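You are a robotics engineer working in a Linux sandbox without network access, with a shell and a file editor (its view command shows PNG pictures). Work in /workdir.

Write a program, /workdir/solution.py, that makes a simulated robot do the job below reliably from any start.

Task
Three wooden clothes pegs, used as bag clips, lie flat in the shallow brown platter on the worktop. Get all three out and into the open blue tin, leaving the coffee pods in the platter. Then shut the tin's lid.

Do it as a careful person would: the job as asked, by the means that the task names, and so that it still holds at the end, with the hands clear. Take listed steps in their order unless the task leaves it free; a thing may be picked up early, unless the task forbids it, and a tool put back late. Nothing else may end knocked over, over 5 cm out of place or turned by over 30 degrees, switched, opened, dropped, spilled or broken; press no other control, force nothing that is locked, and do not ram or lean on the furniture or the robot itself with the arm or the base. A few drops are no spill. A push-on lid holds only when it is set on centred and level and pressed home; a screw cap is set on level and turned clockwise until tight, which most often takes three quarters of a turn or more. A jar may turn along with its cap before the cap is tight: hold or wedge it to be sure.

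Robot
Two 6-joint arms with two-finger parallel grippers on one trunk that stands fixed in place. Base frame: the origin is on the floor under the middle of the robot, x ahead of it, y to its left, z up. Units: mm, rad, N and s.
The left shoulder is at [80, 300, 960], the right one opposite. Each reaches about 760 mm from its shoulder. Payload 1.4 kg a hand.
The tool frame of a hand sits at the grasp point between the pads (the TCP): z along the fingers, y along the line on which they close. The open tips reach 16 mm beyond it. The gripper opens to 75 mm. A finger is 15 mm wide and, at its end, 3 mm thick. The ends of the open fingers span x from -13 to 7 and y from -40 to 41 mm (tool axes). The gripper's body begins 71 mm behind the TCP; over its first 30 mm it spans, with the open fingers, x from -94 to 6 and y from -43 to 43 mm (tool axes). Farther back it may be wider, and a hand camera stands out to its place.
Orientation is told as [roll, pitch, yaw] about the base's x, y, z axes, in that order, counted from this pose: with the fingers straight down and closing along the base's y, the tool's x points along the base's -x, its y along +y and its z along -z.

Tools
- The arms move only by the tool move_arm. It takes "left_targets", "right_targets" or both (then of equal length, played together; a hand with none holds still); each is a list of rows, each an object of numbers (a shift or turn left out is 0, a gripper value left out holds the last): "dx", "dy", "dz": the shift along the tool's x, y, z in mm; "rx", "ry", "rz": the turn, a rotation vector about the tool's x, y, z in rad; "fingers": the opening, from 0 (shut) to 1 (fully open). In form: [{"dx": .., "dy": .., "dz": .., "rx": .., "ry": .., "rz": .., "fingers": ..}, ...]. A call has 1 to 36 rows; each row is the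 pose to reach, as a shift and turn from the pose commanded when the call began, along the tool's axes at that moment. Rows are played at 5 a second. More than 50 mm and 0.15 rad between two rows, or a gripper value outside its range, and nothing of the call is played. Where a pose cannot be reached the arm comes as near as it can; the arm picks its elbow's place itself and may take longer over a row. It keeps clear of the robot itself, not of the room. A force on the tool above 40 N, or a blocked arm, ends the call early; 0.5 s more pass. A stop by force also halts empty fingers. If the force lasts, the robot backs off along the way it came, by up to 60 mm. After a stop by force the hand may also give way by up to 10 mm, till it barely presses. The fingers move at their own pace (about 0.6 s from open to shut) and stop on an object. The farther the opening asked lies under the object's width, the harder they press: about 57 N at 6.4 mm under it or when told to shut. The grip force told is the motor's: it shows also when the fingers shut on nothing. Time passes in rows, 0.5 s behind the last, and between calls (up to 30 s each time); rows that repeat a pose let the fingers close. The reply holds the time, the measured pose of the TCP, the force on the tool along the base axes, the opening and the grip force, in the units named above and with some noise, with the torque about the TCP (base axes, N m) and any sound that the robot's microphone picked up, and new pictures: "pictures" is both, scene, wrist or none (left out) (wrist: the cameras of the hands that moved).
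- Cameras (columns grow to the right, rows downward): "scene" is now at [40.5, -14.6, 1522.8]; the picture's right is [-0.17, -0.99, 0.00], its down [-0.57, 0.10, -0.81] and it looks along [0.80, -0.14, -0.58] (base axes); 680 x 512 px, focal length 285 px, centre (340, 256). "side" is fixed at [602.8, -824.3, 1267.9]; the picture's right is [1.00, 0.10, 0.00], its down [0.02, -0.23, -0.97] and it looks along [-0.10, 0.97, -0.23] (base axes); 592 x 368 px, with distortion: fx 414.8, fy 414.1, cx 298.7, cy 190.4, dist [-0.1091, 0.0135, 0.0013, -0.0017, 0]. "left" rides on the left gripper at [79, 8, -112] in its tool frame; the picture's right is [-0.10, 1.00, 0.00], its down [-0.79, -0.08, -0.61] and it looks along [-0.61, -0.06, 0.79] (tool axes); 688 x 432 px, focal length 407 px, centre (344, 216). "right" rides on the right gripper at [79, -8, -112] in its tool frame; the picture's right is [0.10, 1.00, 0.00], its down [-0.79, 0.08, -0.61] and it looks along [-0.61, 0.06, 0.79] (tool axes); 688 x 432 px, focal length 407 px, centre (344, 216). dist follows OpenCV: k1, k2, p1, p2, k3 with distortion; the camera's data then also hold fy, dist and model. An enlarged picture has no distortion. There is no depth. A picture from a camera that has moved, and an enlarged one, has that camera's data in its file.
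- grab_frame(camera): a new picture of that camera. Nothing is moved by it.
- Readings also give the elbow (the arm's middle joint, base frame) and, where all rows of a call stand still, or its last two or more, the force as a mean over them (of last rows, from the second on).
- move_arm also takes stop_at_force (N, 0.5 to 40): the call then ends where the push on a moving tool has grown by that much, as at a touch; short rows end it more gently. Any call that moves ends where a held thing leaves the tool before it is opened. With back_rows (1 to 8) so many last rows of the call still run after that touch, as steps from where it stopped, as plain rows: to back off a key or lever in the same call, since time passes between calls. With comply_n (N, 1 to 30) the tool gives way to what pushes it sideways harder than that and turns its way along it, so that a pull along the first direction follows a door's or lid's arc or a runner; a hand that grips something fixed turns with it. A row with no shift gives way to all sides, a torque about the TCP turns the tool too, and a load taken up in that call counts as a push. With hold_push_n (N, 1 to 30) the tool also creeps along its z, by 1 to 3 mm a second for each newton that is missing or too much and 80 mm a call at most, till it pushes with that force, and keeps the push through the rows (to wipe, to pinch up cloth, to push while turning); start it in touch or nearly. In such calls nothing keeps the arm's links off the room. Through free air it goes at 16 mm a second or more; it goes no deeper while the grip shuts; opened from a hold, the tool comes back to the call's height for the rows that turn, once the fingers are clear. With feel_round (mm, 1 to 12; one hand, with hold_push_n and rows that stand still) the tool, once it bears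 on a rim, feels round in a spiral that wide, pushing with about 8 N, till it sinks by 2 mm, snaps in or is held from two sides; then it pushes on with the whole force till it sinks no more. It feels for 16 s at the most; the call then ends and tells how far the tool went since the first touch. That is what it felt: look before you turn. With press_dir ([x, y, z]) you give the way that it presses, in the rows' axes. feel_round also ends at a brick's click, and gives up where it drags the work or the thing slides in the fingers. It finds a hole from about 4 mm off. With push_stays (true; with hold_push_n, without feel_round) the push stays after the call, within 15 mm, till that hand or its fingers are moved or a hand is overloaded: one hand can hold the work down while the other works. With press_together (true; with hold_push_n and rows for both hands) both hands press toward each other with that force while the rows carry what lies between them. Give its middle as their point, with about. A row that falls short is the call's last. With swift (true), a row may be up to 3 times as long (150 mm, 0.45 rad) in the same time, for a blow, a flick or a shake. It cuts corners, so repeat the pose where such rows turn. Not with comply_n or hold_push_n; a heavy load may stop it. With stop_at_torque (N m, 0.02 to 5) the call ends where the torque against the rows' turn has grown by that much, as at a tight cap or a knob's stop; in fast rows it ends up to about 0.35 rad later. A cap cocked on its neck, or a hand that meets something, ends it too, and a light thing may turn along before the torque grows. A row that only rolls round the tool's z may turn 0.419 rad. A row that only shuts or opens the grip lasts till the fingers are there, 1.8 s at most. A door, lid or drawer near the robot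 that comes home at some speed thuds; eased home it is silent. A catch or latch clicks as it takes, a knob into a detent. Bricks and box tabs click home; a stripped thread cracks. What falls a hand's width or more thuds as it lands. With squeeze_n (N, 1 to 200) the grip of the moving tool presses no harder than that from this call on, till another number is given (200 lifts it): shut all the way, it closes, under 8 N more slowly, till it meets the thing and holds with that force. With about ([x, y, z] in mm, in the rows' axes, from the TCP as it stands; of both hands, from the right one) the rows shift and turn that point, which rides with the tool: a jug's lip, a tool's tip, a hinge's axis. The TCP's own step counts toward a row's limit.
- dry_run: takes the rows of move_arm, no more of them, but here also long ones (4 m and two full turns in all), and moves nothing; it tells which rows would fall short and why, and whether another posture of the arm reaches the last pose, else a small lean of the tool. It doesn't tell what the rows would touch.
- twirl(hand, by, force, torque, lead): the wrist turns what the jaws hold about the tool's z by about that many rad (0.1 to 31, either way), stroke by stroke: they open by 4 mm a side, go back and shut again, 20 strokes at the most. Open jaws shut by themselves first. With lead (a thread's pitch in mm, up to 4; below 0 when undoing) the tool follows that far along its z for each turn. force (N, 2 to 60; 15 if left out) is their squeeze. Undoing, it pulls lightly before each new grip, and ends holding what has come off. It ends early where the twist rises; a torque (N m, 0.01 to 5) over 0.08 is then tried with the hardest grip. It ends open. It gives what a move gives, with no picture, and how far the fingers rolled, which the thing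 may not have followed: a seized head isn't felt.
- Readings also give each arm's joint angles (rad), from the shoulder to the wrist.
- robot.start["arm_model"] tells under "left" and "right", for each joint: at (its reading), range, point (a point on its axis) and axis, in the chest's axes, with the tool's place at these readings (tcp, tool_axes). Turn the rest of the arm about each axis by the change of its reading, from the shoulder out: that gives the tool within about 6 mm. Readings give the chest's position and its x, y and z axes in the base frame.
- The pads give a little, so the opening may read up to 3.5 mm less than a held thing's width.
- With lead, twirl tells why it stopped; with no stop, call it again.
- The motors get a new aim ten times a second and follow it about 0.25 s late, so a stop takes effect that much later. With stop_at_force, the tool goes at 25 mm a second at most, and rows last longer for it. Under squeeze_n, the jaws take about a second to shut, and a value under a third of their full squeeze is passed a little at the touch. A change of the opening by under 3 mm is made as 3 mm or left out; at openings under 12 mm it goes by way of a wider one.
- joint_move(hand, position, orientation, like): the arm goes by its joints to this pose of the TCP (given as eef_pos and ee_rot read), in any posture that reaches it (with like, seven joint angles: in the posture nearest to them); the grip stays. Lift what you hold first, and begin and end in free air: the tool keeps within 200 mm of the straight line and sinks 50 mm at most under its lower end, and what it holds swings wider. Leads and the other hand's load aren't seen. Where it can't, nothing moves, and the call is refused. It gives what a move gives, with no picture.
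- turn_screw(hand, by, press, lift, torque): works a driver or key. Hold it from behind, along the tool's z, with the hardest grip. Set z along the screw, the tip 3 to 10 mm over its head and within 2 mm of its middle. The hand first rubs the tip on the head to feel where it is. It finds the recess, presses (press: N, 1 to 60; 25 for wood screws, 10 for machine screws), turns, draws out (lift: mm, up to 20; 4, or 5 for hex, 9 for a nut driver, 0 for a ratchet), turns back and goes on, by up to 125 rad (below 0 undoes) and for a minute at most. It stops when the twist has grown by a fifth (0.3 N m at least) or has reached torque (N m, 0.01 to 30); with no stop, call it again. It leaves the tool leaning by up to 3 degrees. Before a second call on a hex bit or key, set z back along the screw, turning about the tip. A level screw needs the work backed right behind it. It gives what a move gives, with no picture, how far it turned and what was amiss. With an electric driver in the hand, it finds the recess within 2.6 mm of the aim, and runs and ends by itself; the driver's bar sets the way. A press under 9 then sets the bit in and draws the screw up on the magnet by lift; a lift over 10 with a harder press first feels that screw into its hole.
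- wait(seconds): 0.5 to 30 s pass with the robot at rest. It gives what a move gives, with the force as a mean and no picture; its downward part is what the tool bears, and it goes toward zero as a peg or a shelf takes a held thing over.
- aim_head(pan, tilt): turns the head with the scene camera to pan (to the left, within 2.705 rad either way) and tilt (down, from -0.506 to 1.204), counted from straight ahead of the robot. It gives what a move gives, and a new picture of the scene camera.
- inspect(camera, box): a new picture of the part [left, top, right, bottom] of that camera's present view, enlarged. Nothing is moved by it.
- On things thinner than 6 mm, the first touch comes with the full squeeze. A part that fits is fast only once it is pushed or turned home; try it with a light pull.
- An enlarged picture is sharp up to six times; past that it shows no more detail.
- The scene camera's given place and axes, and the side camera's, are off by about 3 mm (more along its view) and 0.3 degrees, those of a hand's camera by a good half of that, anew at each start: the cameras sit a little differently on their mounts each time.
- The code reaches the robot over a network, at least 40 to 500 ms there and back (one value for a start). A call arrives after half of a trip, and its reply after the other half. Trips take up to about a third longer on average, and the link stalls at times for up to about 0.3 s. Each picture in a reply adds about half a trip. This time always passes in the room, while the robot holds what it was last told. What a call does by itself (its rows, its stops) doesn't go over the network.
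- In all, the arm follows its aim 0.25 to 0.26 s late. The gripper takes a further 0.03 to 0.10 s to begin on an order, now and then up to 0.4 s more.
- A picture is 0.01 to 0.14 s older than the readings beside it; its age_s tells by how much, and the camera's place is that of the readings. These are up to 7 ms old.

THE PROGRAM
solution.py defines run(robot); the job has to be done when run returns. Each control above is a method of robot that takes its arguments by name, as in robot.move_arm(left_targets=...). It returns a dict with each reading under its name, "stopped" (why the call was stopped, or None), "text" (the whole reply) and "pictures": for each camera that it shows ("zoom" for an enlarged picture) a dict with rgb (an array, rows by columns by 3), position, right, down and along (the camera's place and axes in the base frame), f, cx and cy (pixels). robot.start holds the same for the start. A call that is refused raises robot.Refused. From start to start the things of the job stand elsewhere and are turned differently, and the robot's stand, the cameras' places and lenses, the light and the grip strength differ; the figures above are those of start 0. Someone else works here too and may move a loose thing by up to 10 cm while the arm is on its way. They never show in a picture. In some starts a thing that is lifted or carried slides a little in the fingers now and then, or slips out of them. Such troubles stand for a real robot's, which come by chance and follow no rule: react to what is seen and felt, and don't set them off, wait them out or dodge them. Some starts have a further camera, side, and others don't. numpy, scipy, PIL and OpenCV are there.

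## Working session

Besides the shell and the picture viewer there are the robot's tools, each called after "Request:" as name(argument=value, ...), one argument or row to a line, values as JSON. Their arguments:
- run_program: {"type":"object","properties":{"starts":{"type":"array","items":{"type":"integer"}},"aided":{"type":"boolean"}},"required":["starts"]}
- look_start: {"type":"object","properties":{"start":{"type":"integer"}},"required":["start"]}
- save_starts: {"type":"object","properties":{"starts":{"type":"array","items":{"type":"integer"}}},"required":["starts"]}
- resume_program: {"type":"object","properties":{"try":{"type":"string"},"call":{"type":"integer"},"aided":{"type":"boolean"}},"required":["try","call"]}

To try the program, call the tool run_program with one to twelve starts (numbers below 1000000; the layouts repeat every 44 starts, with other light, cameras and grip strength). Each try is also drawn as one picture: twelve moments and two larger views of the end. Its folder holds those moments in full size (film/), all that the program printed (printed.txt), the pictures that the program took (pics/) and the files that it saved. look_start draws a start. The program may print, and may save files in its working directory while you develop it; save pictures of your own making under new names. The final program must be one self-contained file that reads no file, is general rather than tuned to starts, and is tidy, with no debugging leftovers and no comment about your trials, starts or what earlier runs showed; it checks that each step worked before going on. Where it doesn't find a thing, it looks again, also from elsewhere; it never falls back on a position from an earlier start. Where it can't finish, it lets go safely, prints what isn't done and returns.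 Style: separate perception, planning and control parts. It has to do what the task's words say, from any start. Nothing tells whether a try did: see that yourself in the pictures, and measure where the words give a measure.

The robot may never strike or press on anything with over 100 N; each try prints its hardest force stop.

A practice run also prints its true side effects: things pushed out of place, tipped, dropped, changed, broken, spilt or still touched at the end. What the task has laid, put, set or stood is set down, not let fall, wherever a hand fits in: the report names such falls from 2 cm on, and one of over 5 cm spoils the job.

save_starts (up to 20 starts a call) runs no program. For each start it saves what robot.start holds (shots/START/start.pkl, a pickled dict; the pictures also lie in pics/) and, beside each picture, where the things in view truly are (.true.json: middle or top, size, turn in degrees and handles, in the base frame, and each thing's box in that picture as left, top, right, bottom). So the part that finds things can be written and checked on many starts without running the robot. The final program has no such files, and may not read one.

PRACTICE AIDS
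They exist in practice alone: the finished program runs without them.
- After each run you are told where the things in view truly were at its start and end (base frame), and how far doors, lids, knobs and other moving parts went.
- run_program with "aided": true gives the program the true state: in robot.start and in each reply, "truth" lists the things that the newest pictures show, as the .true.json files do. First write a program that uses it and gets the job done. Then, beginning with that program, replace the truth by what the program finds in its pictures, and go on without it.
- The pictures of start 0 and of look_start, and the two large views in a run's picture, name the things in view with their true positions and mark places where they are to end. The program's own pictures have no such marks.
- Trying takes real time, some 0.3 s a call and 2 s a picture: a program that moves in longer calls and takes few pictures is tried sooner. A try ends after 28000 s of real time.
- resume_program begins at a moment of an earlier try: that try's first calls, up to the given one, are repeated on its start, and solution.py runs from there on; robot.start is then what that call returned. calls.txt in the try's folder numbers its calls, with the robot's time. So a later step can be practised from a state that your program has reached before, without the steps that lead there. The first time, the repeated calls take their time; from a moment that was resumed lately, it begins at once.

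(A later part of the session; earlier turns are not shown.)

```bash
cd /workdir && cat dev/b_see.py
```

```text
# =============================================================================
# Perception
# =============================================================================

WORKTOP_COLOUR = np.array([190.0, 165.0, 150.0])
WORK_AREA = np.array([(250.0, -650.0), (1050.0, 650.0)])    # the part of the worktop's plane that is searched


class View:
    """A picture, its camera, and a mask of the pixels that nothing is known to cover."""

    def __init__(self, picture, white=None):
        self.rgb = cv2.GaussianBlur(np.asarray(picture["rgb"], np.float32), (0, 0), 0.7)
        self.position = np.array(picture["position"], float)
        self.axes = np.array([picture[name] for name in ("right", "down", "along")], float).T
        self.focal = float(picture["f"])
        self.middle = np.array([picture["cx"], picture["cy"]]) - 0.5
        self.open = np.ones(self.rgb.shape[:2], bool)
        self.white = worktop_colour(self) if white is None else white     # the worktop's colour to this camera

    def correct(self, tip, error):
        """Move the camera along with the hand that carries it."""
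        shift, twist = error[:3], Rotation.from_rotvec(error[3:]).as_matrix()
        self.position, self.axes = tip + shift + twist @ (self.position - tip), twist @ self.axes

    def project(self, points):
        local = (points - self.position) @ self.axes
        return self.middle + self.focal * local[..., :2] / np.maximum(local[..., 2:], 15.0)

    def at_height(self, pixel, height):
        """Where a pixel's ray meets a level plane."""
        ray = self.axes @ np.append((pixel - self.middle) / self.focal, 1.0)
        return (self.position + ray * (height - self.position[2]) / min(ray[2], -0.01))[:2]

    def silhouette(self, outlines, shrink=1):
        """Mask of convex things, each given by points round it."""
        mask = np.zeros(np.floor_divide(self.open.shape, shrink), np.uint8)
        for points in outlines:
            pixels = np.clip((self.project(points) + 0.5) / shrink - 0.5, -5e3, 5e3)
            cv2.fillConvexPoly(mask, cv2.convexHull(np.round(pixels * 16).astype(np.int32)), 1, shift=4)
        return mask

    def hide(self, outlines, margin=0):
        self.open = self.open & ~cv2.dilate(self.silhouette(outlines), np.ones((2 * margin + 1,) * 2)).astype(bool)

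    def shows(self, points):
        """For each point, whether it is in the picture and uncovered."""
        column, row = np.moveaxis(np.round(self.project(points)).astype(int), -1, 0)
        height, width = self.open.shape
        inside = (column >= 0) & (column < width) & (row >= 0) & (row < height)
        return inside & self.open[np.clip(row, 0, height - 1), np.clip(column, 0, width - 1)]

    def sample(self, layer, points):
        """A layer's values at a grid of points; NaN where they don't show."""
        pixels = self.project(points).astype(np.float32)
        values = cv2.remap(np.asarray(layer, np.float32), pixels, None, cv2.INTER_LINEAR)
        values[~self.shows(points)] = np.nan
        return values


class Evidence:
    """How much each pixel of a view speaks for (1) or against (-1) a kind of thing."""

    def __init__(self, view, layer, level, spread, shrink=1, least=-1.0):
        """The thing is where the layer exceeds the level; its edges lie half way up the layer's steps."""
        self.view, self.shrink = view, shrink
        high, low = (ndimage.uniform_filter(pick(layer, 7), 5) for pick in (ndimage.maximum_filter, ndimage.minimum_filter))
        level = np.where((high > level) & (low < level) & (high - low > spread), (high + low) / 2, level)
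        self.layer = np.clip((layer - level) / spread, least, 1.0) * view.open
        size = tuple(np.floor_divide(layer.shape[::-1], shrink))
        self.small = cv2.resize(self.layer.astype(np.float32), size, interpolation=cv2.INTER_AREA)

    def score(self, outlines):
        """Pixels for, less pixels against, within the things' silhouette."""
        return float(self.small[self.view.silhouette(outlines, self.shrink).view(bool)].sum()) * self.shrink ** 2

    def agreement(self, outlines):
        """From 0 (none) to 1: how well the evidence changes sides along the part of a silhouette that shows."""
        inside = self.view.silhouette(outlines)
        kernel = np.ones((2 * max(2, int(0.04 * np.sqrt(inside.sum()))) + 1,) * 2)
        inner, outer = (self.layer[band] for band in (inside > cv2.erode(inside, kernel), cv2.dilate(inside, kernel) > inside))
        return (inner.sum() / (np.abs(inner).sum() + 30.0) - outer.sum() / (np.abs(outer).sum() + 30.0)) / 2


def climb(score, start, steps, finest=0.1):
    """Nelder-Mead search for the highest score."""
    simplex = np.vstack([np.zeros(len(steps)), np.eye(len(steps))])
    result = optimize.minimize(lambda x: -score(start + x * steps), simplex[0], method="Nelder-Mead",
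                               options=dict(initial_simplex=simplex, xatol=finest, fatol=np.inf, maxfev=150 * len(steps)))
    return start + result.x * steps, -result.fun


def grid(low, high, step, height):
    """Level grid of points; rows go along x and columns along y."""
    x, y = np.meshgrid(*(np.arange(a, b, step) for a, b in zip(low, high)), indexing="ij")
    return np.stack([x, y, np.full(x.shape, height)], -1)


def blueness(rgb):
    return (rgb[..., 2] - rgb[..., 0]) / (rgb.sum(-1) + 25.0)


def blue_evidence(view, shrink, sheen=-0.25):
    """The tin's paint. Its label, its depths and its sheen look grey, so only warm colours count fully against it.

    sheen is what light greys count for; they speak for the tin only while no arm is near it.
    """
    layer = blueness(view.rgb)
    paint = np.percentile(layer[layer > 0.12], 60) if (layer > 0.12).sum() > 50 else 0.3
    warmth = np.clip((blueness(view.white) + 0.1 - layer) / 0.07, 0.25, 1.0)
    light = view.rgb.sum(-1) > 0.3 * view.white.sum()
    least = np.where(ndimage.binary_fill_holes(warmth < 0.5), np.where(light, sheen, -0.25), -warmth)
    enclosed = ndimage.binary_erosion(ndimage.binary_fill_holes(layer > 0.25 * paint), iterations=2)
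    layer = np.where(enclosed, np.maximum(layer, 0.5 * paint), np.minimum(layer, paint))
    return Evidence(view, layer, 0.25 * paint, 0.25 * paint, shrink, least)


def fit_tin(evidence, tin, steps=(8.0, 8.0, 0.15, 0.15), finest=0.03):
    def made(x):
        return Tin(x[:2], wrap(x[2]), Tin.LID_OPEN if x[3] > np.pi / 2 else max(x[3], 0.0))    # past upright it falls open

    x, score = climb(lambda x: evidence.score(made(x).outlines()[:2]), np.array([*tin.xy, tin.yaw, tin.lid]), np.array(steps), finest)
    return made(x), score


def blue_places(view):
    """Places in the work area where a blue patch is large enough to be the tin, largest first."""
    count, _, stats, centres = cv2.connectedComponentsWithStats((blue_evidence(view, 1).layer > 0).astype(np.uint8))
    places = []
    for index in 1 + np.argsort(-stats[1:, cv2.CC_STAT_AREA]):
        xy = view.at_height(centres[index], Tin.RIM - 30.0)
        size = np.sqrt(stats[index, cv2.CC_STAT_AREA]) * np.linalg.norm(np.append(xy, Tin.RIM) - view.position) / view.focal
        if size > 45.0 and (xy > WORK_AREA[0]).all() and (xy < WORK_AREA[1]).all():
            places.append(xy)
    return places


def find_tin(view, before=None):
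    """The tin, whichever way it is turned, or None. Where open and shut look alike, the lid is as it was."""
    places = blue_places(view)
    if not places:
        return None

    def merit(fit):
        return fit[1] * (1.05 if abs(fit[0].lid - (before.lid if before else Tin.LID_OPEN)) < 0.2 else 1.0)

    coarse, fine = (blue_evidence(view, shrink if view.focal > 500 else 1, sheen=0.4) for shrink in (4, 2))
    seeds = [Tin(xy, yaw, lid) for xy in places[:2] for yaw in np.arange(8) * np.pi / 4 for lid in (Tin.LID_OPEN, 1.15, 0.3)]
    fits = sorted((fit_tin(coarse, seed, (20.0, 20.0, 0.3, 0.1), 0.2) for seed in seeds), key=merit)
    DBG['coarse'] = [(f[0], merit(f)) for f in fits]
    seeds = [tin for tin, _ in fits[-4:]] + ([before] if before else [])
    tin, _ = max((fit_tin(fine, seed) for seed in seeds), key=merit)
    if before is not None and tin.lid < 0.2:
        tin, _ = fit_tin(fine, replace(tin, yaw=before.yaw), (3.0, 3.0, 0.05, 0.05))
    DBG['tin'] = fine.agreement(tin.outlines()[:2])
    return tin if fine.agreement(tin.outlines()[:2]) > 0.42 else None


def moved_tin(view, before):
    """The tin if a view, in which an arm may hide most of it, has its paint clearly elsewhere than before; or else None."""
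    scale = view.focal / np.linalg.norm(before.pivot - view.position)       # pixels a mm
    paint = ndimage.binary_opening(blueness(view.rgb) > 0.12, iterations=2)

    def stray_paint(tin):
        covered = cv2.dilate(view.silhouette(tin.outlines()[:2]), np.ones((int(12.0 * scale) | 1,) * 2))
        return (paint > covered).sum() / scale ** 2

    DBG['moved'] = [round(stray_paint(before))]
    if stray_paint(before) < 300.0:
        return None
    label = cv2.morphologyEx(paint.astype(np.uint8), cv2.MORPH_CLOSE, np.ones((int(40.0 * scale) | 1,) * 2)).view(bool)
    view.open = view.open & ~label | paint
    evidence = blue_evidence(view, 4)

    def made(x):
        return Tin(before.xy + x[:2], wrap(before.yaw + x[2]), before.lid)

    def score(x):
        return evidence.score(made(x).outlines()[:2]) / scale ** 2 - 0.01 * x[:2] @ x[:2] - 600.0 * x[2] ** 2

    seeds = sorted(grid((-120.0, -120.0), (121.0, 121.0), 20.0, 0.0).reshape(-1, 3), key=score)[-4:]
    x, _ = max((climb(score, seed, np.array([10.0, 10.0, 0.2]), 0.05) for seed in seeds), key=lambda fit: fit[1])
    DBG['moved'] += [round(stray_paint(made(x))), round(score(x) - score(np.zeros(3)))]
    return made(x) if np.linalg.norm(x[:2]) > 12.0 and stray_paint(made(x)) < 0.5 * stray_paint(before) else None


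def worktop_colour(view, worktop=None):
    """The commonest light colour of the work area, or of its free strip once that is known."""
    points = grid(*WORK_AREA, 4.0, WORKTOP_Z)
    colours = view.sample(view.rgb, points)
    usable = np.isfinite(colours[..., 0])
    if worktop is not None:
        usable &= np.abs(worktop.depth(points) / Worktop.FREE_STRIP - 0.5) < 0.4
    if usable.sum() < 100:
        return WORKTOP_COLOUR
    colours = colours[usable]
    low, high = np.percentile(colours[:, 1], (60, 90))
    return np.median(colours[(colours[:, 1] >= low) & (colours[:, 1] <= high)], 0)


def rim_contrast(view, layer, outline, gap):
    """Mean rise of a layer outward across a round outline, over `gap` pixels; a covered part counts for a little."""
    pixels = view.project(outline)
    normals = (np.roll(pixels, 1, 0) - np.roll(pixels, -1, 0)) @ np.array([[0.0, 1.0], [-1.0, 0.0]])
    normals *= np.sign((normals * (pixels - pixels.mean(0))).sum()) / np.linalg.norm(normals, axis=1, keepdims=True)
    inner, outer = cv2.remap(layer, (pixels + gap / 2 * np.array([-normals, normals])).astype(np.float32), None, cv2.INTER_LINEAR)
    return np.where(view.shows(outline), np.tanh((outer - inner) / 0.5), 0.3).mean()


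def lightness(view):
    return np.log(view.rgb[..., 0] + view.rgb[..., 1] + 20.0)


def platter_place(view):
    """Where the work area looks most like a dark disc with a light surround."""
    step = 4.0
    points = grid(WORK_AREA[0] - 200.0, WORK_AREA[1] + 200.0, step, Platter.RIM)
    dark = np.nan_to_num(np.clip(3.0 - 6.7 * view.sample(view.rgb[..., 0], points) / worktop_colour(view)[0], -1.0, 1.0))
    radius = np.linalg.norm(grid((-180.0, -180.0), (181.0, 181.0), step, 0.0), axis=-1) - Platter.RADIUS
    disc, inner, outer = (cv2.filter2D(dark, -1, (ring / ring.sum()).astype(np.float32))
                          for ring in (radius < -20.0, np.abs(radius + 11.0) < 9.0, np.abs(radius - 11.0) < 9.0))
    within = ((points[..., :2] > WORK_AREA[0]) & (points[..., :2] < WORK_AREA[1])).all(-1)
    response = np.where(within, 0.5 * disc + inner - outer, -np.inf)
    DBG['place'] = response.max()
    return points[np.unravel_index(np.argmax(response), response.shape)][:2]


def find_platter(view, near):
    """The platter, whose middle is within a few centimetres of a place, or None."""
    layer = cv2.GaussianBlur(lightness(view), (0, 0), 1.0)
    gap = 5.0 * view.focal / np.linalg.norm(np.append(near, Platter.RIM) - view.position)
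    xy = max(grid(near - 39.0, near + 40.0, 3.0, 0.0)[..., :2].reshape(-1, 2),
             key=lambda xy: rim_contrast(view, layer, Platter(xy).outline(), gap))
    xy, contrast = climb(lambda xy: rim_contrast(view, layer, Platter(xy).outline(), gap), xy, np.full(2, 2.0))
    shown = view.shows(Platter(xy).outline()).mean()
    DBG['platter'] = (contrast, shown)
    return Platter(xy) if contrast > 0.42 and shown > 0.35 else None


def find_worktop(view, platter):
    """The front edge: the first long line before the platter below which the light top ends."""
    underside = WORKTOP_Z - 30.0
    layer = np.log(view.rgb[..., 1] + view.rgb[..., 2] + 20.0)
    depths, spans = np.arange(-480.0, -Platter.RADIUS, 2.0), np.arange(-500.0, 500.0, 8.0)

    def steps(angle):
        points = (np.append(platter.xy, underside) + depths[:, None, None] * heading(angle)
                  + spans[:, None] * heading(angle + np.pi / 2))
        values = view.sample(layer, points)
        return np.nan_to_num(np.clip(values[4:] - values[:-4], -0.4, 0.4)).mean(1)

    angle = max(np.radians(np.arange(-70.0, 71.0, 1.0)), key=lambda angle: steps(angle).max())
    angle = max(angle + np.radians(np.arange(-1.0, 1.1, 0.2)), key=lambda angle: steps(angle).max())
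    rise = steps(angle)
    lines = np.flatnonzero((rise == ndimage.maximum_filter(rise, 15)) & (rise > max(0.1, 0.6 * rise.max())))
    DBG['edge'] = [(depths[i + 2], round(float(rise[i]), 2)) for i in np.flatnonzero((rise == ndimage.maximum_filter(rise, 15)) & (rise > 0.04))]
    return Worktop(heading(angle)[:2], platter.xy @ heading(angle)[:2] + depths[lines[-1] + 2]) if len(lines) else None


def wood_layer(view):
    """High where a pixel is both light and orange, as the pegs are."""
    red, green, blue = np.moveaxis(view.rgb * (view.white[1] / view.white).astype(np.float32), -1, 0)
    return np.minimum(3.0 * (red - blue), 1.5 * green)


def peaks(response, points, least, apart):
    """Indices of a map's highest places, best first and well apart."""
    response, found = np.nan_to_num(response, nan=-np.inf), []
    while response.max() > least:
        found.append(np.unravel_index(np.argmax(response), response.shape))
        response = np.where(apart(points - points[found[-1]], found[-1]), response, -np.inf)
    return found


def masked_means(values, kernels):
    """Means of a map under each kernel; NaN where more than a little of it is covered."""
    shown = np.isfinite(values).astype(np.float32)
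    values, means = np.nan_to_num(values), []
    for kernel in kernels:
        kernel = (kernel / kernel.sum()).astype(np.float32)
        share, total = (cv2.filter2D(part, -1, kernel, borderType=cv2.BORDER_CONSTANT) for part in (shown, values))
        means.append(np.where(share > 0.85, total / np.maximum(share, 0.85), np.nan))
    return means


def peg_evidence(view, pegs):
    """Evidence for pegs that lie about where they are expected: half way from their ground to their wood."""
    layer = wood_layer(view)
    inside = view.silhouette([peg.outline() for peg in pegs])
    near = cv2.dilate(inside, np.ones((31, 31))).view(bool) & view.open
    ground, wood = np.percentile(layer[near], (25, 96)) if near.any() else (0.0, 200.0)
    spread = max(wood - ground, 30.0)
    return Evidence(view, layer, ground + 0.5 * spread, 0.25 * spread)


def find_pegs(view, platter, allowed, low, high, least):
    """Pegs that show whole between two corners: bars that are more like wood than all round them."""
    step = 1.5
    points = grid(low, high, step, 0.0)
    points[..., 2] = platter.surface(points) + 1.6 * Peg.HALF[2]
    values = np.log(hinge(view.sample(wood_layer(view), points)) + 40.0)
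    offsets, yaws, responses = grid((-51.0, -51.0), (52.0, 52.0), step, 0.0), np.arange(24) * np.pi / 24, []
    for yaw in yaws:
        along, across = offsets @ heading(yaw), offsets @ heading(yaw + np.pi / 2)
        parts = [(np.abs(along - middle) < length) & (np.abs(across - side) < 4.0) for middle, side, length in
                 [(-22, 0, 11), (0, 0, 11), (22, 0, 11), (0, -16, 32), (0, 16, 32), (-46, 0, 5), (46, 0, 5)]]
        means = masked_means(values, parts)
        responses.append(0.5 * (np.min(means[:3], 0) + np.mean(means[:3], 0))
                         - 0.7 * np.max(means[3:5], 0) - 0.3 * np.max(means[5:], 0))
    responses = np.nan_to_num(responses, nan=-1.0)
    best, response = yaws[responses.argmax(0)], np.where(allowed(points), responses.max(0), -1.0)

    def apart(shifts, index):
        return (np.abs(shifts @ heading(best[index])) > 55.0) | (np.abs(shifts @ heading(best[index] + np.pi / 2)) > 11.0)

    found = peaks(response, points, least, apart)[:PEG_COUNT]
    DBG['pegs'] = [response[index] for index in found]
    return [fit_peg(view, platter, points[index][:2], best[index]) for index in found]


def fit_peg(view, platter, xy, yaw, flips=(0.0, np.pi)):
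    evidence = peg_evidence(view, [platter.lying_peg(xy, yaw)])
    fits = [climb(lambda x: evidence.score(platter.lying_peg(x[:2], x[2]).faces()), np.append(xy, yaw + flip),
                  np.array([3.0, 3.0, 0.06])) for flip in flips]
    x, _ = max(fits, key=lambda fit: fit[1])
    return platter.lying_peg(x[:2], x[2])


def find_pods(view, platter):
    """Pods in the platter: dull orange discs with a clear edge."""
    step = 1.5
    points = grid(platter.xy - Platter.RADIUS, platter.xy + Platter.RADIUS, step, Pod.TOP)
    values = np.log(hinge(view.sample(wood_layer(view), points)) + 15.0)
    offsets = grid((-30.0, -30.0), (31.0, 31.0), step, 0.0)
    edge = np.linalg.norm(offsets, axis=-1) - Pod.RADIUS
    sector = np.floor(np.arctan2(offsets[..., 1], offsets[..., 0]) / (np.pi / 4)) % 8
    inner, outer = (np.array(masked_means(values, [(np.abs(edge - middle) < 1.8) & (sector == k) for k in range(8)]))
                    for middle in (-3.0, 3.0))
    response = np.tanh((inner - outer) / 0.2).mean(0) - 2.0 * inner.std(0)
    response[platter.radius_of(points) > Platter.FLAT_RADIUS + 15.0] = np.nan
    found = peaks(response, points, 0.55, lambda shifts, _: np.linalg.norm(shifts, axis=-1) > 1.8 * Pod.RADIUS)
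    DBG['pods'] = [response[index] for index in found]
    return [Pod(points[index][:2]) for index in found]


def sight_hand(tip, score, earlier):
    """The hand's error (shift and rotation vector) that makes its camera's picture agree best with the scene.

    score takes a function that brings points of the scene into the frame of the reading.
    The error is expected near those of earlier sightings.
    """
    usual = np.array([7.0, 7.0, 8.0, 0.045, 0.045, 0.045]) * (0.7 if earlier else 1.0)
    expected = np.median(earlier, 0) if earlier else np.zeros(6)

    def loss(x):
        error = expected + x * usual
        twist = Rotation.from_rotvec(error[3:]).as_matrix()
        return 60.0 * x @ x - score(lambda points: tip + (points - tip - error[:3]) @ twist)

    random = np.random.default_rng(0)
    results = [optimize.differential_evolution(loss, [(-3.6, 3.6)] * 6, init=random.normal(scale=spread, size=(45, 6)), maxiter=55,
                                               tol=0.0, recombination=0.9, polish=False, seed=0) for spread in (0.7, 1.7)]
    DBG['sight'] = [round(-r.fun) for r in results]
    return expected + min(results, key=lambda result: result.fun).x * usual


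def tin_score(view, tin):
    evidence, outlines = blue_evidence(view, 2), tin.outlines()[:2]
    return lambda bring: evidence.score([bring(points) for points in outlines])


def platter_score(view, scene):
    """Agreement of a picture with the platter's rim, the pods and the pegs."""
    light, wood = (cv2.GaussianBlur(layer, (0, 0), 1.5) for layer in (lightness(view), -np.log(hinge(wood_layer(view)) + 15.0)))
    evidence = peg_evidence(view, scene.pegs) if scene.pegs else None
    faces, rim, pods = [face for peg in scene.pegs for face in peg.faces()], scene.platter.outline(), [pod.outline() for pod in scene.pods]

    def score(bring):
        return (3000.0 * rim_contrast(view, light, bring(rim), 6.0)
                + sum(400.0 * rim_contrast(view, wood, bring(pod), 5.0) for pod in pods)
                + (evidence.score([bring(face) for face in faces]) if faces else 0.0))
    return score


def hand_outlines(tcp, axes, opening):
    """The two fingers and the gripper's body, as its own camera sees them."""
    points = finger_points(opening)
    parts = [np.vstack([side, side * (1.0, 0.0, 1.0) + (0.0, sign * opening / 2, 0.0)])
             for sign in (-1.0, 1.0) for side in [points[points[:, 1] * sign > 0.0]]]
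    body = np.array([(x, y, z) for x in (-100.0, 10.0) for y in (-62.0, 62.0) for z in (-85.0, -58.0)])
    return [carried(part, tcp, axes) for part in (*parts, body)]


def arm_outlines(arm, tcp, axes, opening):
    """The hand, its camera and the forearm, as the head camera sees them."""
    corners = np.array([(x, y, z) for x in (-1, 0, 1) for y in (-1, 0, 1) for z in (-1, 0, 1) if x or y or z])
    shells = (arm.posture(tcp, axes)[1][:, None]
              + arm.radii[:, None, None] * corners / np.linalg.norm(corners, axis=1, keepdims=True))
    *parts, forearm = (part.reshape(-1, 3) for part in np.split(shells, arm.parts))
    return [*hand_outlines(tcp, axes, opening), *parts, np.vstack([forearm, forearm + 60.0 * UP])]


def confirm_peg(view, platter, peg):
    """The peg as a close view shows it, or None if it doesn't lie about there."""
    seen = fit_peg(view, platter, peg.centre[:2], peg.yaw, (0.0,))
    evidence = peg_evidence(view, [seen])
    log('  confirm', round(evidence.agreement(seen.faces()), 2), seen.centre - peg.centre, round(evidence.score(peg.faces()) / (1 + view.silhouette(peg.faces()).sum()), 2))
    if evidence.agreement(seen.faces()) > 0.3 and np.linalg.norm(seen.centre - peg.centre) < 15.0:
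        return seen
    return peg if evidence.score(peg.faces()) > 0.3 * view.silhouette(peg.faces()).sum() else None


def updated(scene, view, in_platter):
    """The scene with the small things that a view shows, in the platter or else on the worktop; hidden ones are kept."""
    platter = scene.platter

    def within(points):
        if in_platter:
            return platter.radius_of(points) < Platter.RADIUS - 15.0
        return ((platter.radius_of(points) > Platter.RADIUS) & (scene.worktop.depth(points) > -10.0)
                & (scene.worktop.depth(points) < Worktop.FREE_STRIP))

    reach = Platter.RADIUS + 40.0 if in_platter else 420.0
    pegs = find_pegs(view, platter, within, platter.xy - reach, platter.xy + reach, 0.42 if in_platter else 0.3)
    if pegs: log('   found', in_platter, np.round(np.array(DBG['pegs'], float), 2).tolist())
    pegs += [old for old in scene.pegs if all(np.linalg.norm(old.centre - new.centre) > 18.0 for new in pegs)
             and not (within(old.centre) and view.shows(old.centre + (old.outline() - old.centre) * 1.5).all())]
    pods = find_pods(view, platter) if in_platter else []
    pods += [old for old in scene.pods if all(np.linalg.norm(old.xy - new.xy) > Pod.RADIUS for new in pods)
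             and not (in_platter and view.shows(old.outline() + 0.4 * (old.outline() - old.outline().mean(0))).all())]
    return replace(scene, pegs=pegs, pods=pods)


def blind_spot(scene, views, in_platter):
    """Middle of the patch of the platter, or of the worktop round the tin, that the views miss; None if there is none."""
    points = grid(scene.platter.xy - 400.0, scene.platter.xy + 400.0, 10.0, 0.0)
    points[..., 2] = scene.platter.surface(points) + Peg.HALF[2]
    radius, depth, gap = scene.platter.radius_of(points), scene.worktop.depth(points), scene.tin.plan_distance(points)
    if in_platter:
        patch = radius < Platter.FLAT_RADIUS + 20.0
    else:
        patch = (radius > Platter.RADIUS) & (depth > 0.0) & (depth < Worktop.FREE_STRIP) & (gap > 0.0) & (gap < 200.0)
    patch &= ~np.any([view.shows(points) for view in views], 0)
    return points[patch].mean(0) if patch.any() else None
```

```bash
cd /workdir && cat dev/c_plan.py | head -250
```

```text
# =============================================================================
# Planning
# =============================================================================

STANCE_PROBE = np.array([0.5, 0.5, 0.5, 0.004, 0.004, 0.004])
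STANCE_SCALE = np.array([1.0, 1.0, 1.0, 120.0, 120.0, 70.0])    # mm of travel that a unit is worth
DROPS = (38.0, 70.0, 120.0)                 # height of a peg over the tin's floor at release, best first
JOINT_ROOM = 12.0
BODY_ROOM = 16.0
GRASP_OPENING = 34.0
RELEASE_OPENING = 19.0
WALL_OPENING = 34.0
VIEW_HEIGHT = 58.0
EASY_GRASP = 60.0
IN_PLACE = 28.0
LID_STANDOFF = 26.0
LID_AJAR = 0.5                              # the lid's swing ends here; from there the fingertips sink straight down


@dataclass(frozen=True)
class Plan:
    stances: np.ndarray
    cost: float
    sound: bool                 # within reach and clear of everything
    choice: np.ndarray = None   # the parameters found, to start from when planning again
    held: Peg = None            # the peg as it will sit in the hand, tool frame
    drop: float = 0.0


def blend(stances, parts):
    """Cut each leg between stances into equal parts."""
    share = (np.arange(parts) / parts)[:, None]
    legs = stances[..., :-1, None, :] + np.diff(stances, axis=-2)[..., None, :] * share
    return np.concatenate([legs.reshape(stances.shape[:-2] + (-1, 6)), stances[..., -1:, :]], -2)


def spaced(arm, stances, step):
    """Stances along a path, after its first, that are about `step` mm or a like turn apart."""
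    fine = blend(stances, 40)
    tcps, frames = arm.pose(fine)
    turns = Rotation.from_matrix(frames[1:] @ np.swapaxes(frames[:-1], 1, 2)).magnitude()
    lengths = np.maximum(np.linalg.norm(np.diff(tcps, axis=0), axis=1) / step, turns / min(0.12, step / 180.0))
    along = np.append(0.0, np.cumsum(lengths + 1e-9))
    marks = np.linspace(0.0, along[-1], int(np.ceil(along[-1])) + 1)[1:]
    return np.column_stack([np.interp(marks, along, column) for column in fine.T])


def raised(stance, height):
    return stance + np.append(height * UP, np.zeros(3))


def flatten(*parts):
    return np.concatenate([np.reshape(part, (len(part), -1)) for part in parts], 1)


def body_room(arm, scene, tcp, axes, lid=None):
    """Room at the joints, and round the hand's body, camera and forearm."""
    joints, balls = arm.posture(tcp, axes)
    distance = np.minimum.reduce([
        scene.ground_distance(balls), scene.platter.wall_distance(balls), scene.appliance_distance(balls),
        scene.small_things_distance(balls), scene.tin.solid_distance(balls), scene.tin.lid_distance(balls, lid)])
    return joints, distance - arm.radii


def body_strain(joints, body):
    return flatten(3.0 * hinge(JOINT_ROOM - joints), hinge(BODY_ROOM - body))


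def body_is_clear(joints, body):
    return joints.min() > 0.5 * JOINT_ROOM and body.min() > 0.4 * BODY_ROOM


def furniture_distance(scene, points):
    return np.minimum.reduce([scene.tin.solid_distance(points), scene.tin.lid_distance(points),
                              scene.appliance_distance(points)])


def best_of(residuals, seeds, probe, tries):
    """Refine the most promising seeds and give the best result."""
    costs = np.concatenate([(residuals(batch) ** 2).sum(1) for batch in np.array_split(seeds, 1 + len(seeds) // 100)])
    return min((minimise(residuals, seeds[index], probe) for index in np.argsort(costs)[:tries]), key=lambda r: r[1])


def plan_grasp(arm, scene, peg, hold, seed=None):
    """From a viewing stance down to a grasp about `hold` mm from the peg's middle toward its head.

    Parameters: hold, azimuth, tilt, lean, and the viewing stance's set-back and tilt.
    """
    others = scene.without(peg)
    fingers, toes = finger_points(GRASP_OPENING), finger_points(GRASP_OPENING)[:4]
    ends = peg.centre + np.outer((-1.0, 1.0), peg.axes[:, 0] * Peg.HALF[0])

    def mismatch(x):
        return wrap(2.0 * (x[:, 1] - peg.yaw)) / 2.0

    def grips(x):
        low = np.column_stack([peg.centre + peg.axes[:, 0] * x[:, :1], x[:, 1:4]])
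        toe = carried(toes, *tool_pose(low))
        low[:, 2] += (scene.platter.surface(toe) - toe[..., 2]).max(1)
        high = low.copy()
        high[:, :3] += UP * VIEW_HEIGHT - heading(x[:, 1]) * x[:, 4:5]
        high[:, 4] = x[:, 5]
        return np.stack([high, low], 1)

    def rooms(x):
        tcp, axes = tool_pose(blend(grips(x), 3))
        points = carried(fingers, tcp, axes)
        return (*body_room(arm, scene, tcp, axes), furniture_distance(scene, points),
                others.small_things_distance(points), scene.platter.wall_distance(points))

    def residuals(x):
        joints, body, furniture, neighbours, wall = rooms(x)
        seen = arm.in_picture(*tool_pose(grips(x)[:, 0]), ends)
        return flatten(body_strain(joints, body), hinge(BODY_ROOM - furniture), hinge(6.0 - neighbours),
                       hinge(2.0 - wall), 0.5 * (x[:, 0] - hold), 3.0 * hinge(np.abs(x[:, 0]) - 21.0),
                       10.0 * mismatch(x), 60.0 * hinge(np.abs(mismatch(x)) - 0.3), 70.0 * x[:, 3],
                       8.0 * (x[:, 2] - 0.7), 0.03 * (x[:, 4] - 15.0), 10.0 * (x[:, 5] - x[:, 2]),
                       12.0 * hinge(np.abs(seen) - 0.85))

    seeds = np.array([(hold, peg.yaw + flip + skew, tilt, 0.0, 30.0, tilt) for flip in (0.0, np.pi)
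                      for skew in (-0.4, 0.0, 0.4) for tilt in (-0.7, -0.3, 0.1, 0.4, 0.6, 0.8)])
    x, cost = best_of(residuals, seeds if seed is None else seed[None], (0.5, 0.004, 0.004, 0.004, 0.5, 0.004), 2)
    joints, body, furniture, neighbours, wall = rooms(x[None])
    tcp, axes = tool_pose(grips(x[None])[0])
    skew = mismatch(x[None])[0]
    lying = turn(2, skew) @ peg.axes
    middle = peg.centre + (peg.axes[:, 0] - lying[:, 0]) * x[0]
    sound = (body_is_clear(joints, body) and furniture.min() > 6.0 and neighbours.min() > 0.0 and wall.min() > -4.0
             and abs(skew) < 0.55 and abs(x[3]) < 0.22 and abs(x[0]) < 25.0)
    return Plan(arm.stance(tcp, axes), cost, sound, x, Peg((middle - tcp[1]) @ axes[1], axes[1].T @ lying))


def plan_release(arm, scene, held, seed=None):
    """From above the tin down into it, so that the held peg ends as low as the hand allows."""
    tin = scene.tin
    fingers, outline = finger_points(RELEASE_OPENING), held.outline()

    def rooms(x):
        tcp, axes = arm.pose(blend(x.reshape(-1, 3, 6), 3))
        finger, peg = carried(fingers, tcp, axes), carried(outline, tcp, axes)
        round_peg = np.minimum(tin.well_distance(peg), tin.lid_distance(peg))
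        round_peg[:, -1] = -tin.plan_distance(peg[:, -1]) - Tin.WALL
        return (*body_room(arm, scene, tcp, axes), np.minimum(tin.well_distance(finger), tin.lid_distance(finger)),
                round_peg, peg[..., 2] - Tin.FLOOR)

    def residuals(x, allowed):
        keys = x.reshape(-1, 3, 6)
        joints, body, finger, peg, heights = rooms(x)
        drop = heights[:, -1].mean(1) - Peg.HALF[2]
        return flatten(body_strain(joints, body + 4.0), hinge(9.0 - finger), 0.8 * hinge(13.0 - peg),
                       2.0 * hinge(Tin.RIM - Tin.FLOOR + 16.0 - heights[:, 0].min(1)), hinge(10.0 - heights[:, -1].min(1)),
                       9.0 * drop / allowed, hinge(drop - allowed), 0.2 * (keys[:, 1, 2] - keys[:, ::2, 2].mean(1)),
                       0.05 * np.diff(keys, axis=1) * STANCE_SCALE * (1, 1, 0.3, 1, 1, 1), 3.0 * keys[..., 4])

    out = heading(arm.bearing(tin.xy))[:2]
    for allowed in DROPS:
        seeds = np.array([np.concatenate([(*(tin.xy + out * shift), Tin.RIM + rise, pitch + 0.002 * rise, swing, roll)
                                          for rise in np.linspace(35.0, allowed - 100.0, 3)])
                          for roll in np.linspace(-1.9, 1.9, 9) for pitch in (0.3, 0.55, 0.8)
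                          for swing in (-0.3, 0.0, 0.3) for shift in (-15.0, 15.0)])
        x, cost = best_of(lambda x: residuals(x, allowed), seeds if seed is None else seed[None], np.tile(STANCE_PROBE, 3), 3)
        joints, body, finger, peg, heights = rooms(x[None])
        drop = heights[0, -1].mean() - Peg.HALF[2]
        sound = body_is_clear(joints, body) and finger.min() > 4.5 and peg.min() > 7.0 and drop < allowed + 8.0
        if sound:
            break
    return Plan(x.reshape(3, 6), cost + 4.0 * (allowed - DROPS[0]), sound, x, held, drop)


def outer_points(opening, held=None):
    return finger_points(opening) if held is None else np.vstack([finger_points(opening), held.outline()])


def free_room(arm, scene, stances, points):
    """Room at the joints, round the hand's body, and round some points that the hand carries through free air."""
    tcp, axes = arm.pose(stances)
    outer = carried(points, tcp, axes)
    return (*body_room(arm, scene, tcp, axes),
            np.minimum.reduce([furniture_distance(scene, outer), scene.ground_distance(outer),
                               scene.platter.wall_distance(outer), scene.small_things_distance(outer)]))


def plan_view(arm, scene, targets, seeds, wishes, held=None):
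    """A stance in free air from which the hand's camera has the targets in the clear part of its picture."""
    points = outer_points(GRASP_OPENING, held)

    def residuals(x):
        joints, body, outer = free_room(arm, scene, x, points)
        seen = arm.in_picture(*arm.pose(x), targets)
        return flatten(body_strain(joints - 6.0, body - 12.0), hinge(30.0 - outer),
                       20.0 * hinge(np.abs(seen - (0.0, -0.56)) - (0.65, 0.3)), *wishes(x))

    x, cost = best_of(residuals, seeds, STANCE_PROBE, 3)
    joints, body, outer = free_room(arm, scene, x[None], points)
    return Plan(x[None], cost, body_is_clear(joints, body) and outer.min() > 15.0)


def plan_sighting(arm, scene, targets, work, held=None):
    """A view of the targets from a stance that is much like the one in which the hand will work."""
    back = -arm.pose(work)[1][:, 2]
    seeds = np.array([work + np.append(back * length + UP * rise, (tilt, 0.0, 0.0))
                      for length in (30.0, 70.0, 110.0, 150.0) for rise in (-30.0, 0.0, 50.0) for tilt in (-0.2, 0.0, 0.2)])
    return plan_view(arm, scene, targets, seeds, lambda x: [(x - work) * (0.025, 0.025, 0.025, 12.0, 12.0, 12.0)], held)


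def plan_lookout(arm, scene, middle):
    """A view past the tin, steeply down on the ground round a place."""
    patch = middle + 60.0 * heading(np.arange(6) * np.pi / 3)

    def wishes(x):
        eye = carried(arm.eye[None], *arm.pose(x))
        rays = patch[:, None] + (eye - patch)[:, :, None] * np.linspace(0.1, 0.9, 9)[:, None]
        span = np.linalg.norm(eye[:, 0] - middle, axis=1)
        return [0.3 * hinge(18.0 - np.minimum(scene.tin.solid_distance(rays), scene.tin.lid_distance(rays))),
                0.02 * (span - 300.0), 12.0 * (1.0 - (eye[:, 0, 2] - middle[2]) / span), 2.0 * x[:, 4:]]

    out = heading(arm.bearing(middle))
    seeds = np.array([(*(middle - out * back + UP * rise), pitch, swing, roll) for back in (30.0, 110.0, 190.0)
                      for rise in (130.0, 220.0) for pitch in (0.3, 0.7) for swing in (-0.4, 0.0, 0.4)
                      for roll in np.linspace(-1.6, 1.6, 5)])
    return plan_view(arm, scene, patch, seeds, wishes)


def plan_transit(arm, scene, begin, end, opening, held=None):
    """A path through free air by way of two stances; a held peg stays over the worktop."""
    points = outer_points(opening, held)

    def stances(x):
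        ends = np.broadcast_to(np.array([begin, end]), (len(x), 2, 6))
        return np.concatenate([ends[:, :1], x.reshape(-1, 2, 6), ends[:, 1:]], 1)

    def residuals(x):
        keys = stances(x)
        path = blend(keys, 6)[:, 1:-1]
        joints, body, outer = free_room(arm, scene, path, points)
        overhang = hinge(50.0 - scene.worktop.depth(path)) * (held is not None)
        return flatten(body_strain(joints, body - 10.0), hinge(24.0 - outer), 0.1 * overhang,
                       hinge(200.0 - np.linalg.norm(path[..., :2] - arm.base[:2], axis=-1)),
                       0.03 * np.diff(keys, axis=1) * STANCE_SCALE)

    straight = blend(np.array([begin, end]), 3)[1:3]
    random = np.random.default_rng(0)
    detours = random.normal(size=(160, 1, 6)) * (70, 70, 0, 0.2, 0.2, 0.3) + random.normal(size=(160, 2, 6)) * (40, 40, 0, 0, 0, 0)
    detours[..., 2:4] += random.uniform(size=(160, 1, 1)) * (170.0, 0.5)
    seeds = np.concatenate([straight[None], straight + detours]).reshape(-1, 12)
    x, cost = best_of(residuals, seeds, np.tile(STANCE_PROBE, 2), 3)
    keys = stances(x[None])[0]
    sound = all(room.min() > min(least, room[[0, -1]].min() - 2.0)
                for room, least in zip(free_room(arm, scene, blend(keys, 20), points), (5.0, 8.0, 8.0)))
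    return Plan(keys, cost, sound)
```

```bash
cd /workdir && cat dev/c_plan.py | tail -n +251
```

```text
def legs_past_tin(arm, tin, stances, points):
    """A path cut into legs, which are short wherever the hand closes in on the tin; with each, whether it ends near it."""
    fine = blend(stances, 16)
    tcp, axes = arm.pose(fine)
    outer = carried(np.vstack([points, arm.balls[:, :3]]), tcp, axes)
    gaps = np.minimum(tin.solid_distance(outer), tin.lid_distance(outer)).min(1)
    strides, near = np.linalg.norm(np.diff(tcp, axis=0), axis=1), gaps[1:] < 90.0
    cuts = 1 + np.flatnonzero(np.diff(np.cumsum(strides * near * (np.diff(gaps) < 0.5 * strides)) // 40.0))
    return [(leg, flags[-1]) for leg, flags in zip(np.split(fine[1:], cuts), np.split(near, cuts))]


def rest_stance(arm):
    """Drawn back beside the trunk, out of the head camera's view of the worktop."""
    return np.array([*(arm.base[:2] + (195.0, arm.side * 115.0)), WORKTOP_Z + 150.0, 0.35, 0.0, 0.0])


def press_spot(scene):
    """How far from its hinge the lid is pressed: near its front, but well over the worktop, whose edge the tin may overhang."""
    spots = np.arange(72.0, 44.0, -1.0)
    depths = scene.worktop.depth(scene.tin.pivot - spots[:, None] * heading(scene.tin.yaw))
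    return spots[np.argmax(np.minimum(depths, 26.0))]


def plan_shutting(arm, scene, seed=None):
    """Shut fingertips come up behind the lid, follow its arc till it is ajar, and sink onto the tin.

    Parameters: the wrist's angles at the arc's start, middle and end, and where the tips touch at the start.
    """
    tin, fingers, last_spot = scene.tin, finger_points(0.0), press_spot(scene)
    toes = fingers[:, 2] >= 8.0
    margins = np.minimum(0.2 * (8.0 - fingers[:, 2]), 8.0)
    shares = np.array([0.0, *np.linspace(0.0, 1.0, 7), 1.0, 1.0])
    angles = np.append(LID_AJAR + hinge(tin.lid - LID_AJAR) * (1.0 - shares[:-2]), (LID_AJAR / 2, 0.0))
    frames = tin.lid_axes(angles)
    weights = np.column_stack([np.interp(shares, (0.0, 0.5, 1.0), column) for column in np.eye(3)])
    standoff = np.append(LID_STANDOFF, np.zeros(9))

    def stances(x):
        spot = np.where(angles[:, None] < LID_AJAR, (last_spot, 0.0), x[:, None, 9:])
        local = np.concatenate([spot, np.full(spot.shape[:2] + (1,), Tin.LID_MIDDLE[2] + Tin.LID_HALF[2])], -1)
        rows = np.concatenate([tin.pivot + (frames @ local[..., None])[..., 0], weights @ x[:, :9].reshape(-1, 3, 3)], -1)
        beyond = ((carried(fingers[toes], *arm.pose(rows)) - rows[..., None, :3]) * frames[:, None, :, 2]).sum(-1)
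        rows[..., :3] += (standoff - beyond.min(-1))[..., None] * frames[:, :, 2]
        return rows

    def rooms(x):
        tcp, axes = arm.pose(stances(x))
        points = carried(fingers, tcp, axes)
        local = (points - tin.pivot) @ frames
        flank = np.clip(0.5 * (np.abs(local[..., 1]) - 24.0), 0.0, 10.0) * (local[..., 0] < 80.0)     # may push on the lid's side edge
        lid = np.minimum(box_distance(local, Tin.LID_MIDDLE - 12.0 * UP, np.eye(3), Tin.LID_HALF + 12.0 * UP) + flank,
                         box_distance(local, Tin.TAB_MIDDLE, np.eye(3), Tin.TAB_HALF) - 6.0)
        return (*body_room(arm, scene, tcp, axes, angles), lid,
                np.minimum(tin.solid_distance(points), scene.appliance_distance(points)))

    def residuals(x):
        joints, body, lid, others = rooms(x)
        wrist = x[:, :9].reshape(-1, 3, 3)
        levers = arm.press_levers(*arm.pose(stances(x)[:, -1]))     # on long ones the soft wrist gives way before the catch
        return flatten(body_strain(joints, body), 0.6 * hinge(margins - lid), hinge(margins - others),
                       3.0 * np.diff(wrist, axis=1), wrist[:, 2] * (5.0, 3.0, 1.0),
                       0.25 * hinge(levers - 1.1 * last_spot),
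                       0.25 * (x[:, 9] - 66.0), 0.12 * x[:, 10], hinge(np.abs(x[:, 10]) - 28.0),
                       2.0 * hinge(np.abs(x[:, 9] - 62.0) - 12.0))      # tips that ride on the lid's edge drag the tin along

    seeds = np.array([(*np.linspace((pitch, swing, roll), (*last, roll), 3).ravel(), 68.0, 20.0 * swing)
                      for pitch in (0.3, 0.6, 0.9, 1.2) for swing in np.linspace(-1.15, 1.15, 7)
                      for last in ((0.8 * pitch, swing), (0.8 * pitch, 0.4 * swing), (0.4, 0.3 * swing))
                      for roll in np.linspace(-1.8, 1.8, 7)])
    x, cost = best_of(residuals, seeds if seed is None else seed[None], [0.004] * 9 + [0.5] * 2, 8)
    joints, body, lid, others = rooms(x[None])
    sound = body_is_clear(joints, body) and lid.min() > -5.0 and others.min() > -2.0
    return Plan(stances(x[None])[0], cost, sound, x)


def shifted(scene, name, shift):
    """The scene after the tin, or the platter with all that lies in it, has slid along the worktop."""
    if name == "tin":
        return replace(scene, tin=replace(scene.tin, xy=scene.tin.xy + shift))
    pegs = [replace(peg, centre=peg.centre + np.append(shift, 0.0) * (scene.platter.radius_of(peg.centre) < Platter.RADIUS))
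            for peg in scene.pegs]
    return replace(scene, platter=Platter(scene.platter.xy + shift), pegs=pegs, pods=[Pod(pod.xy + shift) for pod in scene.pods])


def pinch_places(scene, name):
    """Edges by which the tin or platter can be held: the middles, the walls' normals, and the ways into the walls."""
    if name == "platter":
        out, sin, cos = heading(np.arange(24) * np.pi / 12), np.sin(Platter.SLOPE), np.cos(Platter.SLOPE)
        return np.append(scene.platter.xy, Platter.RIM) + out * Platter.RADIUS, UP * cos - out * sin, -out * cos - UP * sin
    tin, lid = scene.tin, scene.tin.lid_axes()
    places = [(np.append(tin.xy, Tin.RIM) + normal * (Tin.HALF[side % 2] - 1.0), normal, -UP)
              for side in (1, 2, 3) for normal in [heading(tin.yaw + side * np.pi / 2)]]
    places += [(tin.pivot + lid @ (Tin.LID_MIDDLE + (0.0, side * Tin.LID_HALF[1], 0.0)), lid[:, 2], -side * lid[:, 1])
               for side in (-1.0, 1.0)]
    return tuple(map(np.array, zip(*places)))


def plan_slide(arm, scene, name, shift):
    """Pinch an edge of the tin or platter and slide it: approach, hold, half way, arrival, retreat.

    Parameters: which edge, which finger is outside, where along the edge, and the fingers' slant along it.
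    """
    fingers = finger_points(WALL_OPENING)
    shares, backs = np.array([0.0, 0.0, 0.5, 1.0, 1.0]), np.array([-34.0, 20.0, 20.0, 20.0, -24.0])
    scenes = [shifted(scene, name, shift * share) for share in shares]
    places = pinch_places(scene, name)

    def poses(x):
        edge, normal, into = (part[np.round(x[:, 0]).astype(int)] for part in places)
        sideways = np.cross(normal, into)
        along = into * np.cos(x[:, 3:]) + sideways * np.sin(x[:, 3:])
        across = normal * np.sign(x[:, 1:2])
        way = (along + into) / ((along + into) * into).sum(-1, keepdims=True)
        tips = (edge + sideways * x[:, 2:3])[:, None] + np.append(shift, 0.0) * shares[:, None] + way[:, None] * backs[:, None]
        axes = np.repeat(np.stack([np.cross(across, along), across, along], -1)[:, None], len(shares), 1)
        return tips - axes @ TIP, axes

    def rooms(x):
        tcp, axes = poses(x)
        found = []
        for index, now in enumerate(scenes):
            points = carried(fingers, tcp[:, index], axes[:, index])
            walls = np.maximum(now.tin.solid_distance(points), now.tin.well_distance(points) if name == "tin" else -np.inf)
            found.append((*body_room(arm, now, tcp[:, index], axes[:, index]), np.minimum.reduce([
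                walls, now.tin.lid_distance(points), now.platter.wall_distance(points), now.appliance_distance(points),
                now.small_things_distance(points), now.ground_distance(points) + 8.0])))
        return [np.stack(part, 1) for part in zip(*found)]

    def residuals(x):
        joints, body, finger = rooms(x)
        lever = places[0][np.round(x[:, 0]).astype(int), :2] - getattr(scene, name).xy
        return flatten(body_strain(joints, body), hinge(11.0 - finger), 0.06 * lever @ (shift[1], -shift[0]) / np.linalg.norm(shift),
                       0.2 * x[:, 2], hinge(np.abs(x[:, 2]) - 20.0), 5.0 * x[:, 3], 40.0 * hinge(np.abs(x[:, 3]) - 0.9))

    seeds = np.array([(edge, outside, 0.0, slant) for edge in range(len(places[0])) for outside in (-1, 1)
                      for slant in np.linspace(-0.9, 0.9, 7)])
    x, cost = best_of(residuals, seeds, (0.004, 0.004, 0.5, 0.004), 3)
    joints, body, finger = rooms(x[None])
    tcp, axes = poses(x[None])
    DBG['slide'] = (x, [r.min() for r in rooms(x[None])])
    return Plan(arm.stance(tcp[0], axes[0]), cost, body_is_clear(joints, body) and finger.min() > 3.0, x)


def best_arm(arms, planner, *details):
    """The arm for which a planner finds the best plan, and that plan."""
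    return min(((arm, planner(arm, *details)) for arm in arms), key=lambda option: (not option[1].sound, option[1].cost))


@dataclass(frozen=True)
class Transfer:
    arm: ArmModel
    peg: Peg
    grasp: Plan
    release: Plan

    def resembles(self, other):
        return (self.arm is other.arm and np.linalg.norm(self.peg.centre - other.peg.centre) < 15.0
                and abs(self.grasp.choice[0] - other.grasp.choice[0]) < 10.0)


def choose_transfer(arms, scene, failures=(), pegs=None):
    """The easiest way to bring one of the pegs into the tin, or None; ways that have failed count as harder."""
    options = [Transfer(arm, peg, plan_grasp(arm, scene, peg, hold), None)
               for peg in pegs or scene.pegs for arm in arms for hold in (-19.0, 0.0, 19.0)
               if np.linalg.norm(peg.centre - arm.base) < 740.0 and np.linalg.norm(scene.tin.xy - arm.base[:2]) < 700.0]

    def cost(option):
        return (option.grasp.cost + (option.release.cost if option.release else 0.0)
                + 150.0 * sum(option.resembles(failure) for failure in failures))

    best = None
    for option in sorted((option for option in options if option.grasp.sound), key=cost):
        if best is not None and cost(option) + 20.0 > cost(best):
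            break
        option = replace(option, release=plan_release(option.arm, scene, option.grasp.held))
        if option.release.sound and (best is None or cost(option) < cost(best)):
            best = option
    return best


def slide_is_free(scene, name, shift):
    """Whether a slide keeps the tin and the platter apart, and off any peg that lies outside."""
    strays = [peg.outline() for peg in scene.pegs if scene.platter.radius_of(peg.centre) > Platter.RADIUS]
    least = min(12.0, scene.tin.plan_distance(scene.platter.outline()).min() - 1.0)
    return all(now.tin.plan_distance(now.platter.outline()).min() > least
               and all(now.tin.plan_distance(stray).min() > 5.0 if name == "tin" else now.platter.radius_of(stray).min() > 120.0
                       for stray in strays)
               for now in (shifted(scene, name, shift * share) for share in (0.25, 0.5, 0.75, 1.0)))


def stands_safely(scene):
    """Whether the tin and the platter are well on the worktop's free strip."""
    top = scene.worktop
    return (top.depth(scene.platter.xy) > 130.0 and top.depth(scene.tin.xy) > 25.0
            and abs((scene.tin.xy - scene.platter.xy) @ top.along) < Worktop.FREE_SPAN)


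def way_home(scene, name, home):
    """The free slide that brings the tin or platter nearest to where it belongs; None if none is needed or helps."""
    astray = home - getattr(scene, name).xy
    if np.linalg.norm(astray) < IN_PLACE:
        return None
    misses = sorted(grid((-30.0, -30.0), (31.0, 31.0), 10.0, 0.0)[..., :2].reshape(-1, 2), key=np.linalg.norm)
    return next((astray + miss for miss in misses if np.linalg.norm(miss) < np.linalg.norm(astray) - 15.0
                 and slide_is_free(scene, name, astray + miss)), None)


def make_room(arms, scene):
    """The shortest slides, of the tin and then of the platter, that bring the pegs within easy reach."""
    top = scene.worktop
    forward = -top.inward * hinge(top.depth(scene.tin.xy) - 60.0)
    tin_shifts = [np.zeros(2)] + [top.along * aside + forward for aside in np.arange(-7, 8) * 42.0]
    options = [[(name, shift) for name, shift in (("tin", tin_shift), ("platter", -top.inward * pull)) if np.linalg.norm(shift) > 20.0]
               for tin_shift in tin_shifts for pull in (0.0, 50.0, 95.0, 115.0, 135.0)]
    fallback = []
    for slides in sorted(filter(None, options), key=lambda slides: sum(60.0 + np.linalg.norm(shift) for _, shift in slides)):
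        scenes = list(accumulate(slides, lambda now, slide: shifted(now, *slide), initial=scene))
        if not (all(slide_is_free(now, *slide) for now, slide in zip(scenes, slides)) and all(map(stands_safely, scenes[1:]))):
            continue
        transfers = list(takewhile(bool, (choose_transfer(arms, replace(scenes[-1], pegs=[peg])) for peg in scenes[-1].pegs[::-1])))
        if len(transfers) == len(scene.pegs): log('   option', slides, [(t.arm.hand[0], round(t.grasp.cost), round(t.release.drop)) for t in transfers])
        if len(transfers) < len(scene.pegs) or not all(best_arm(arms, plan_slide, now, *slide)[1].sound for now, slide in zip(scenes, slides)):
            continue
        if max(transfer.grasp.cost for transfer in transfers) < EASY_GRASP:
            return slides
        fallback = fallback or slides
    return fallback
```

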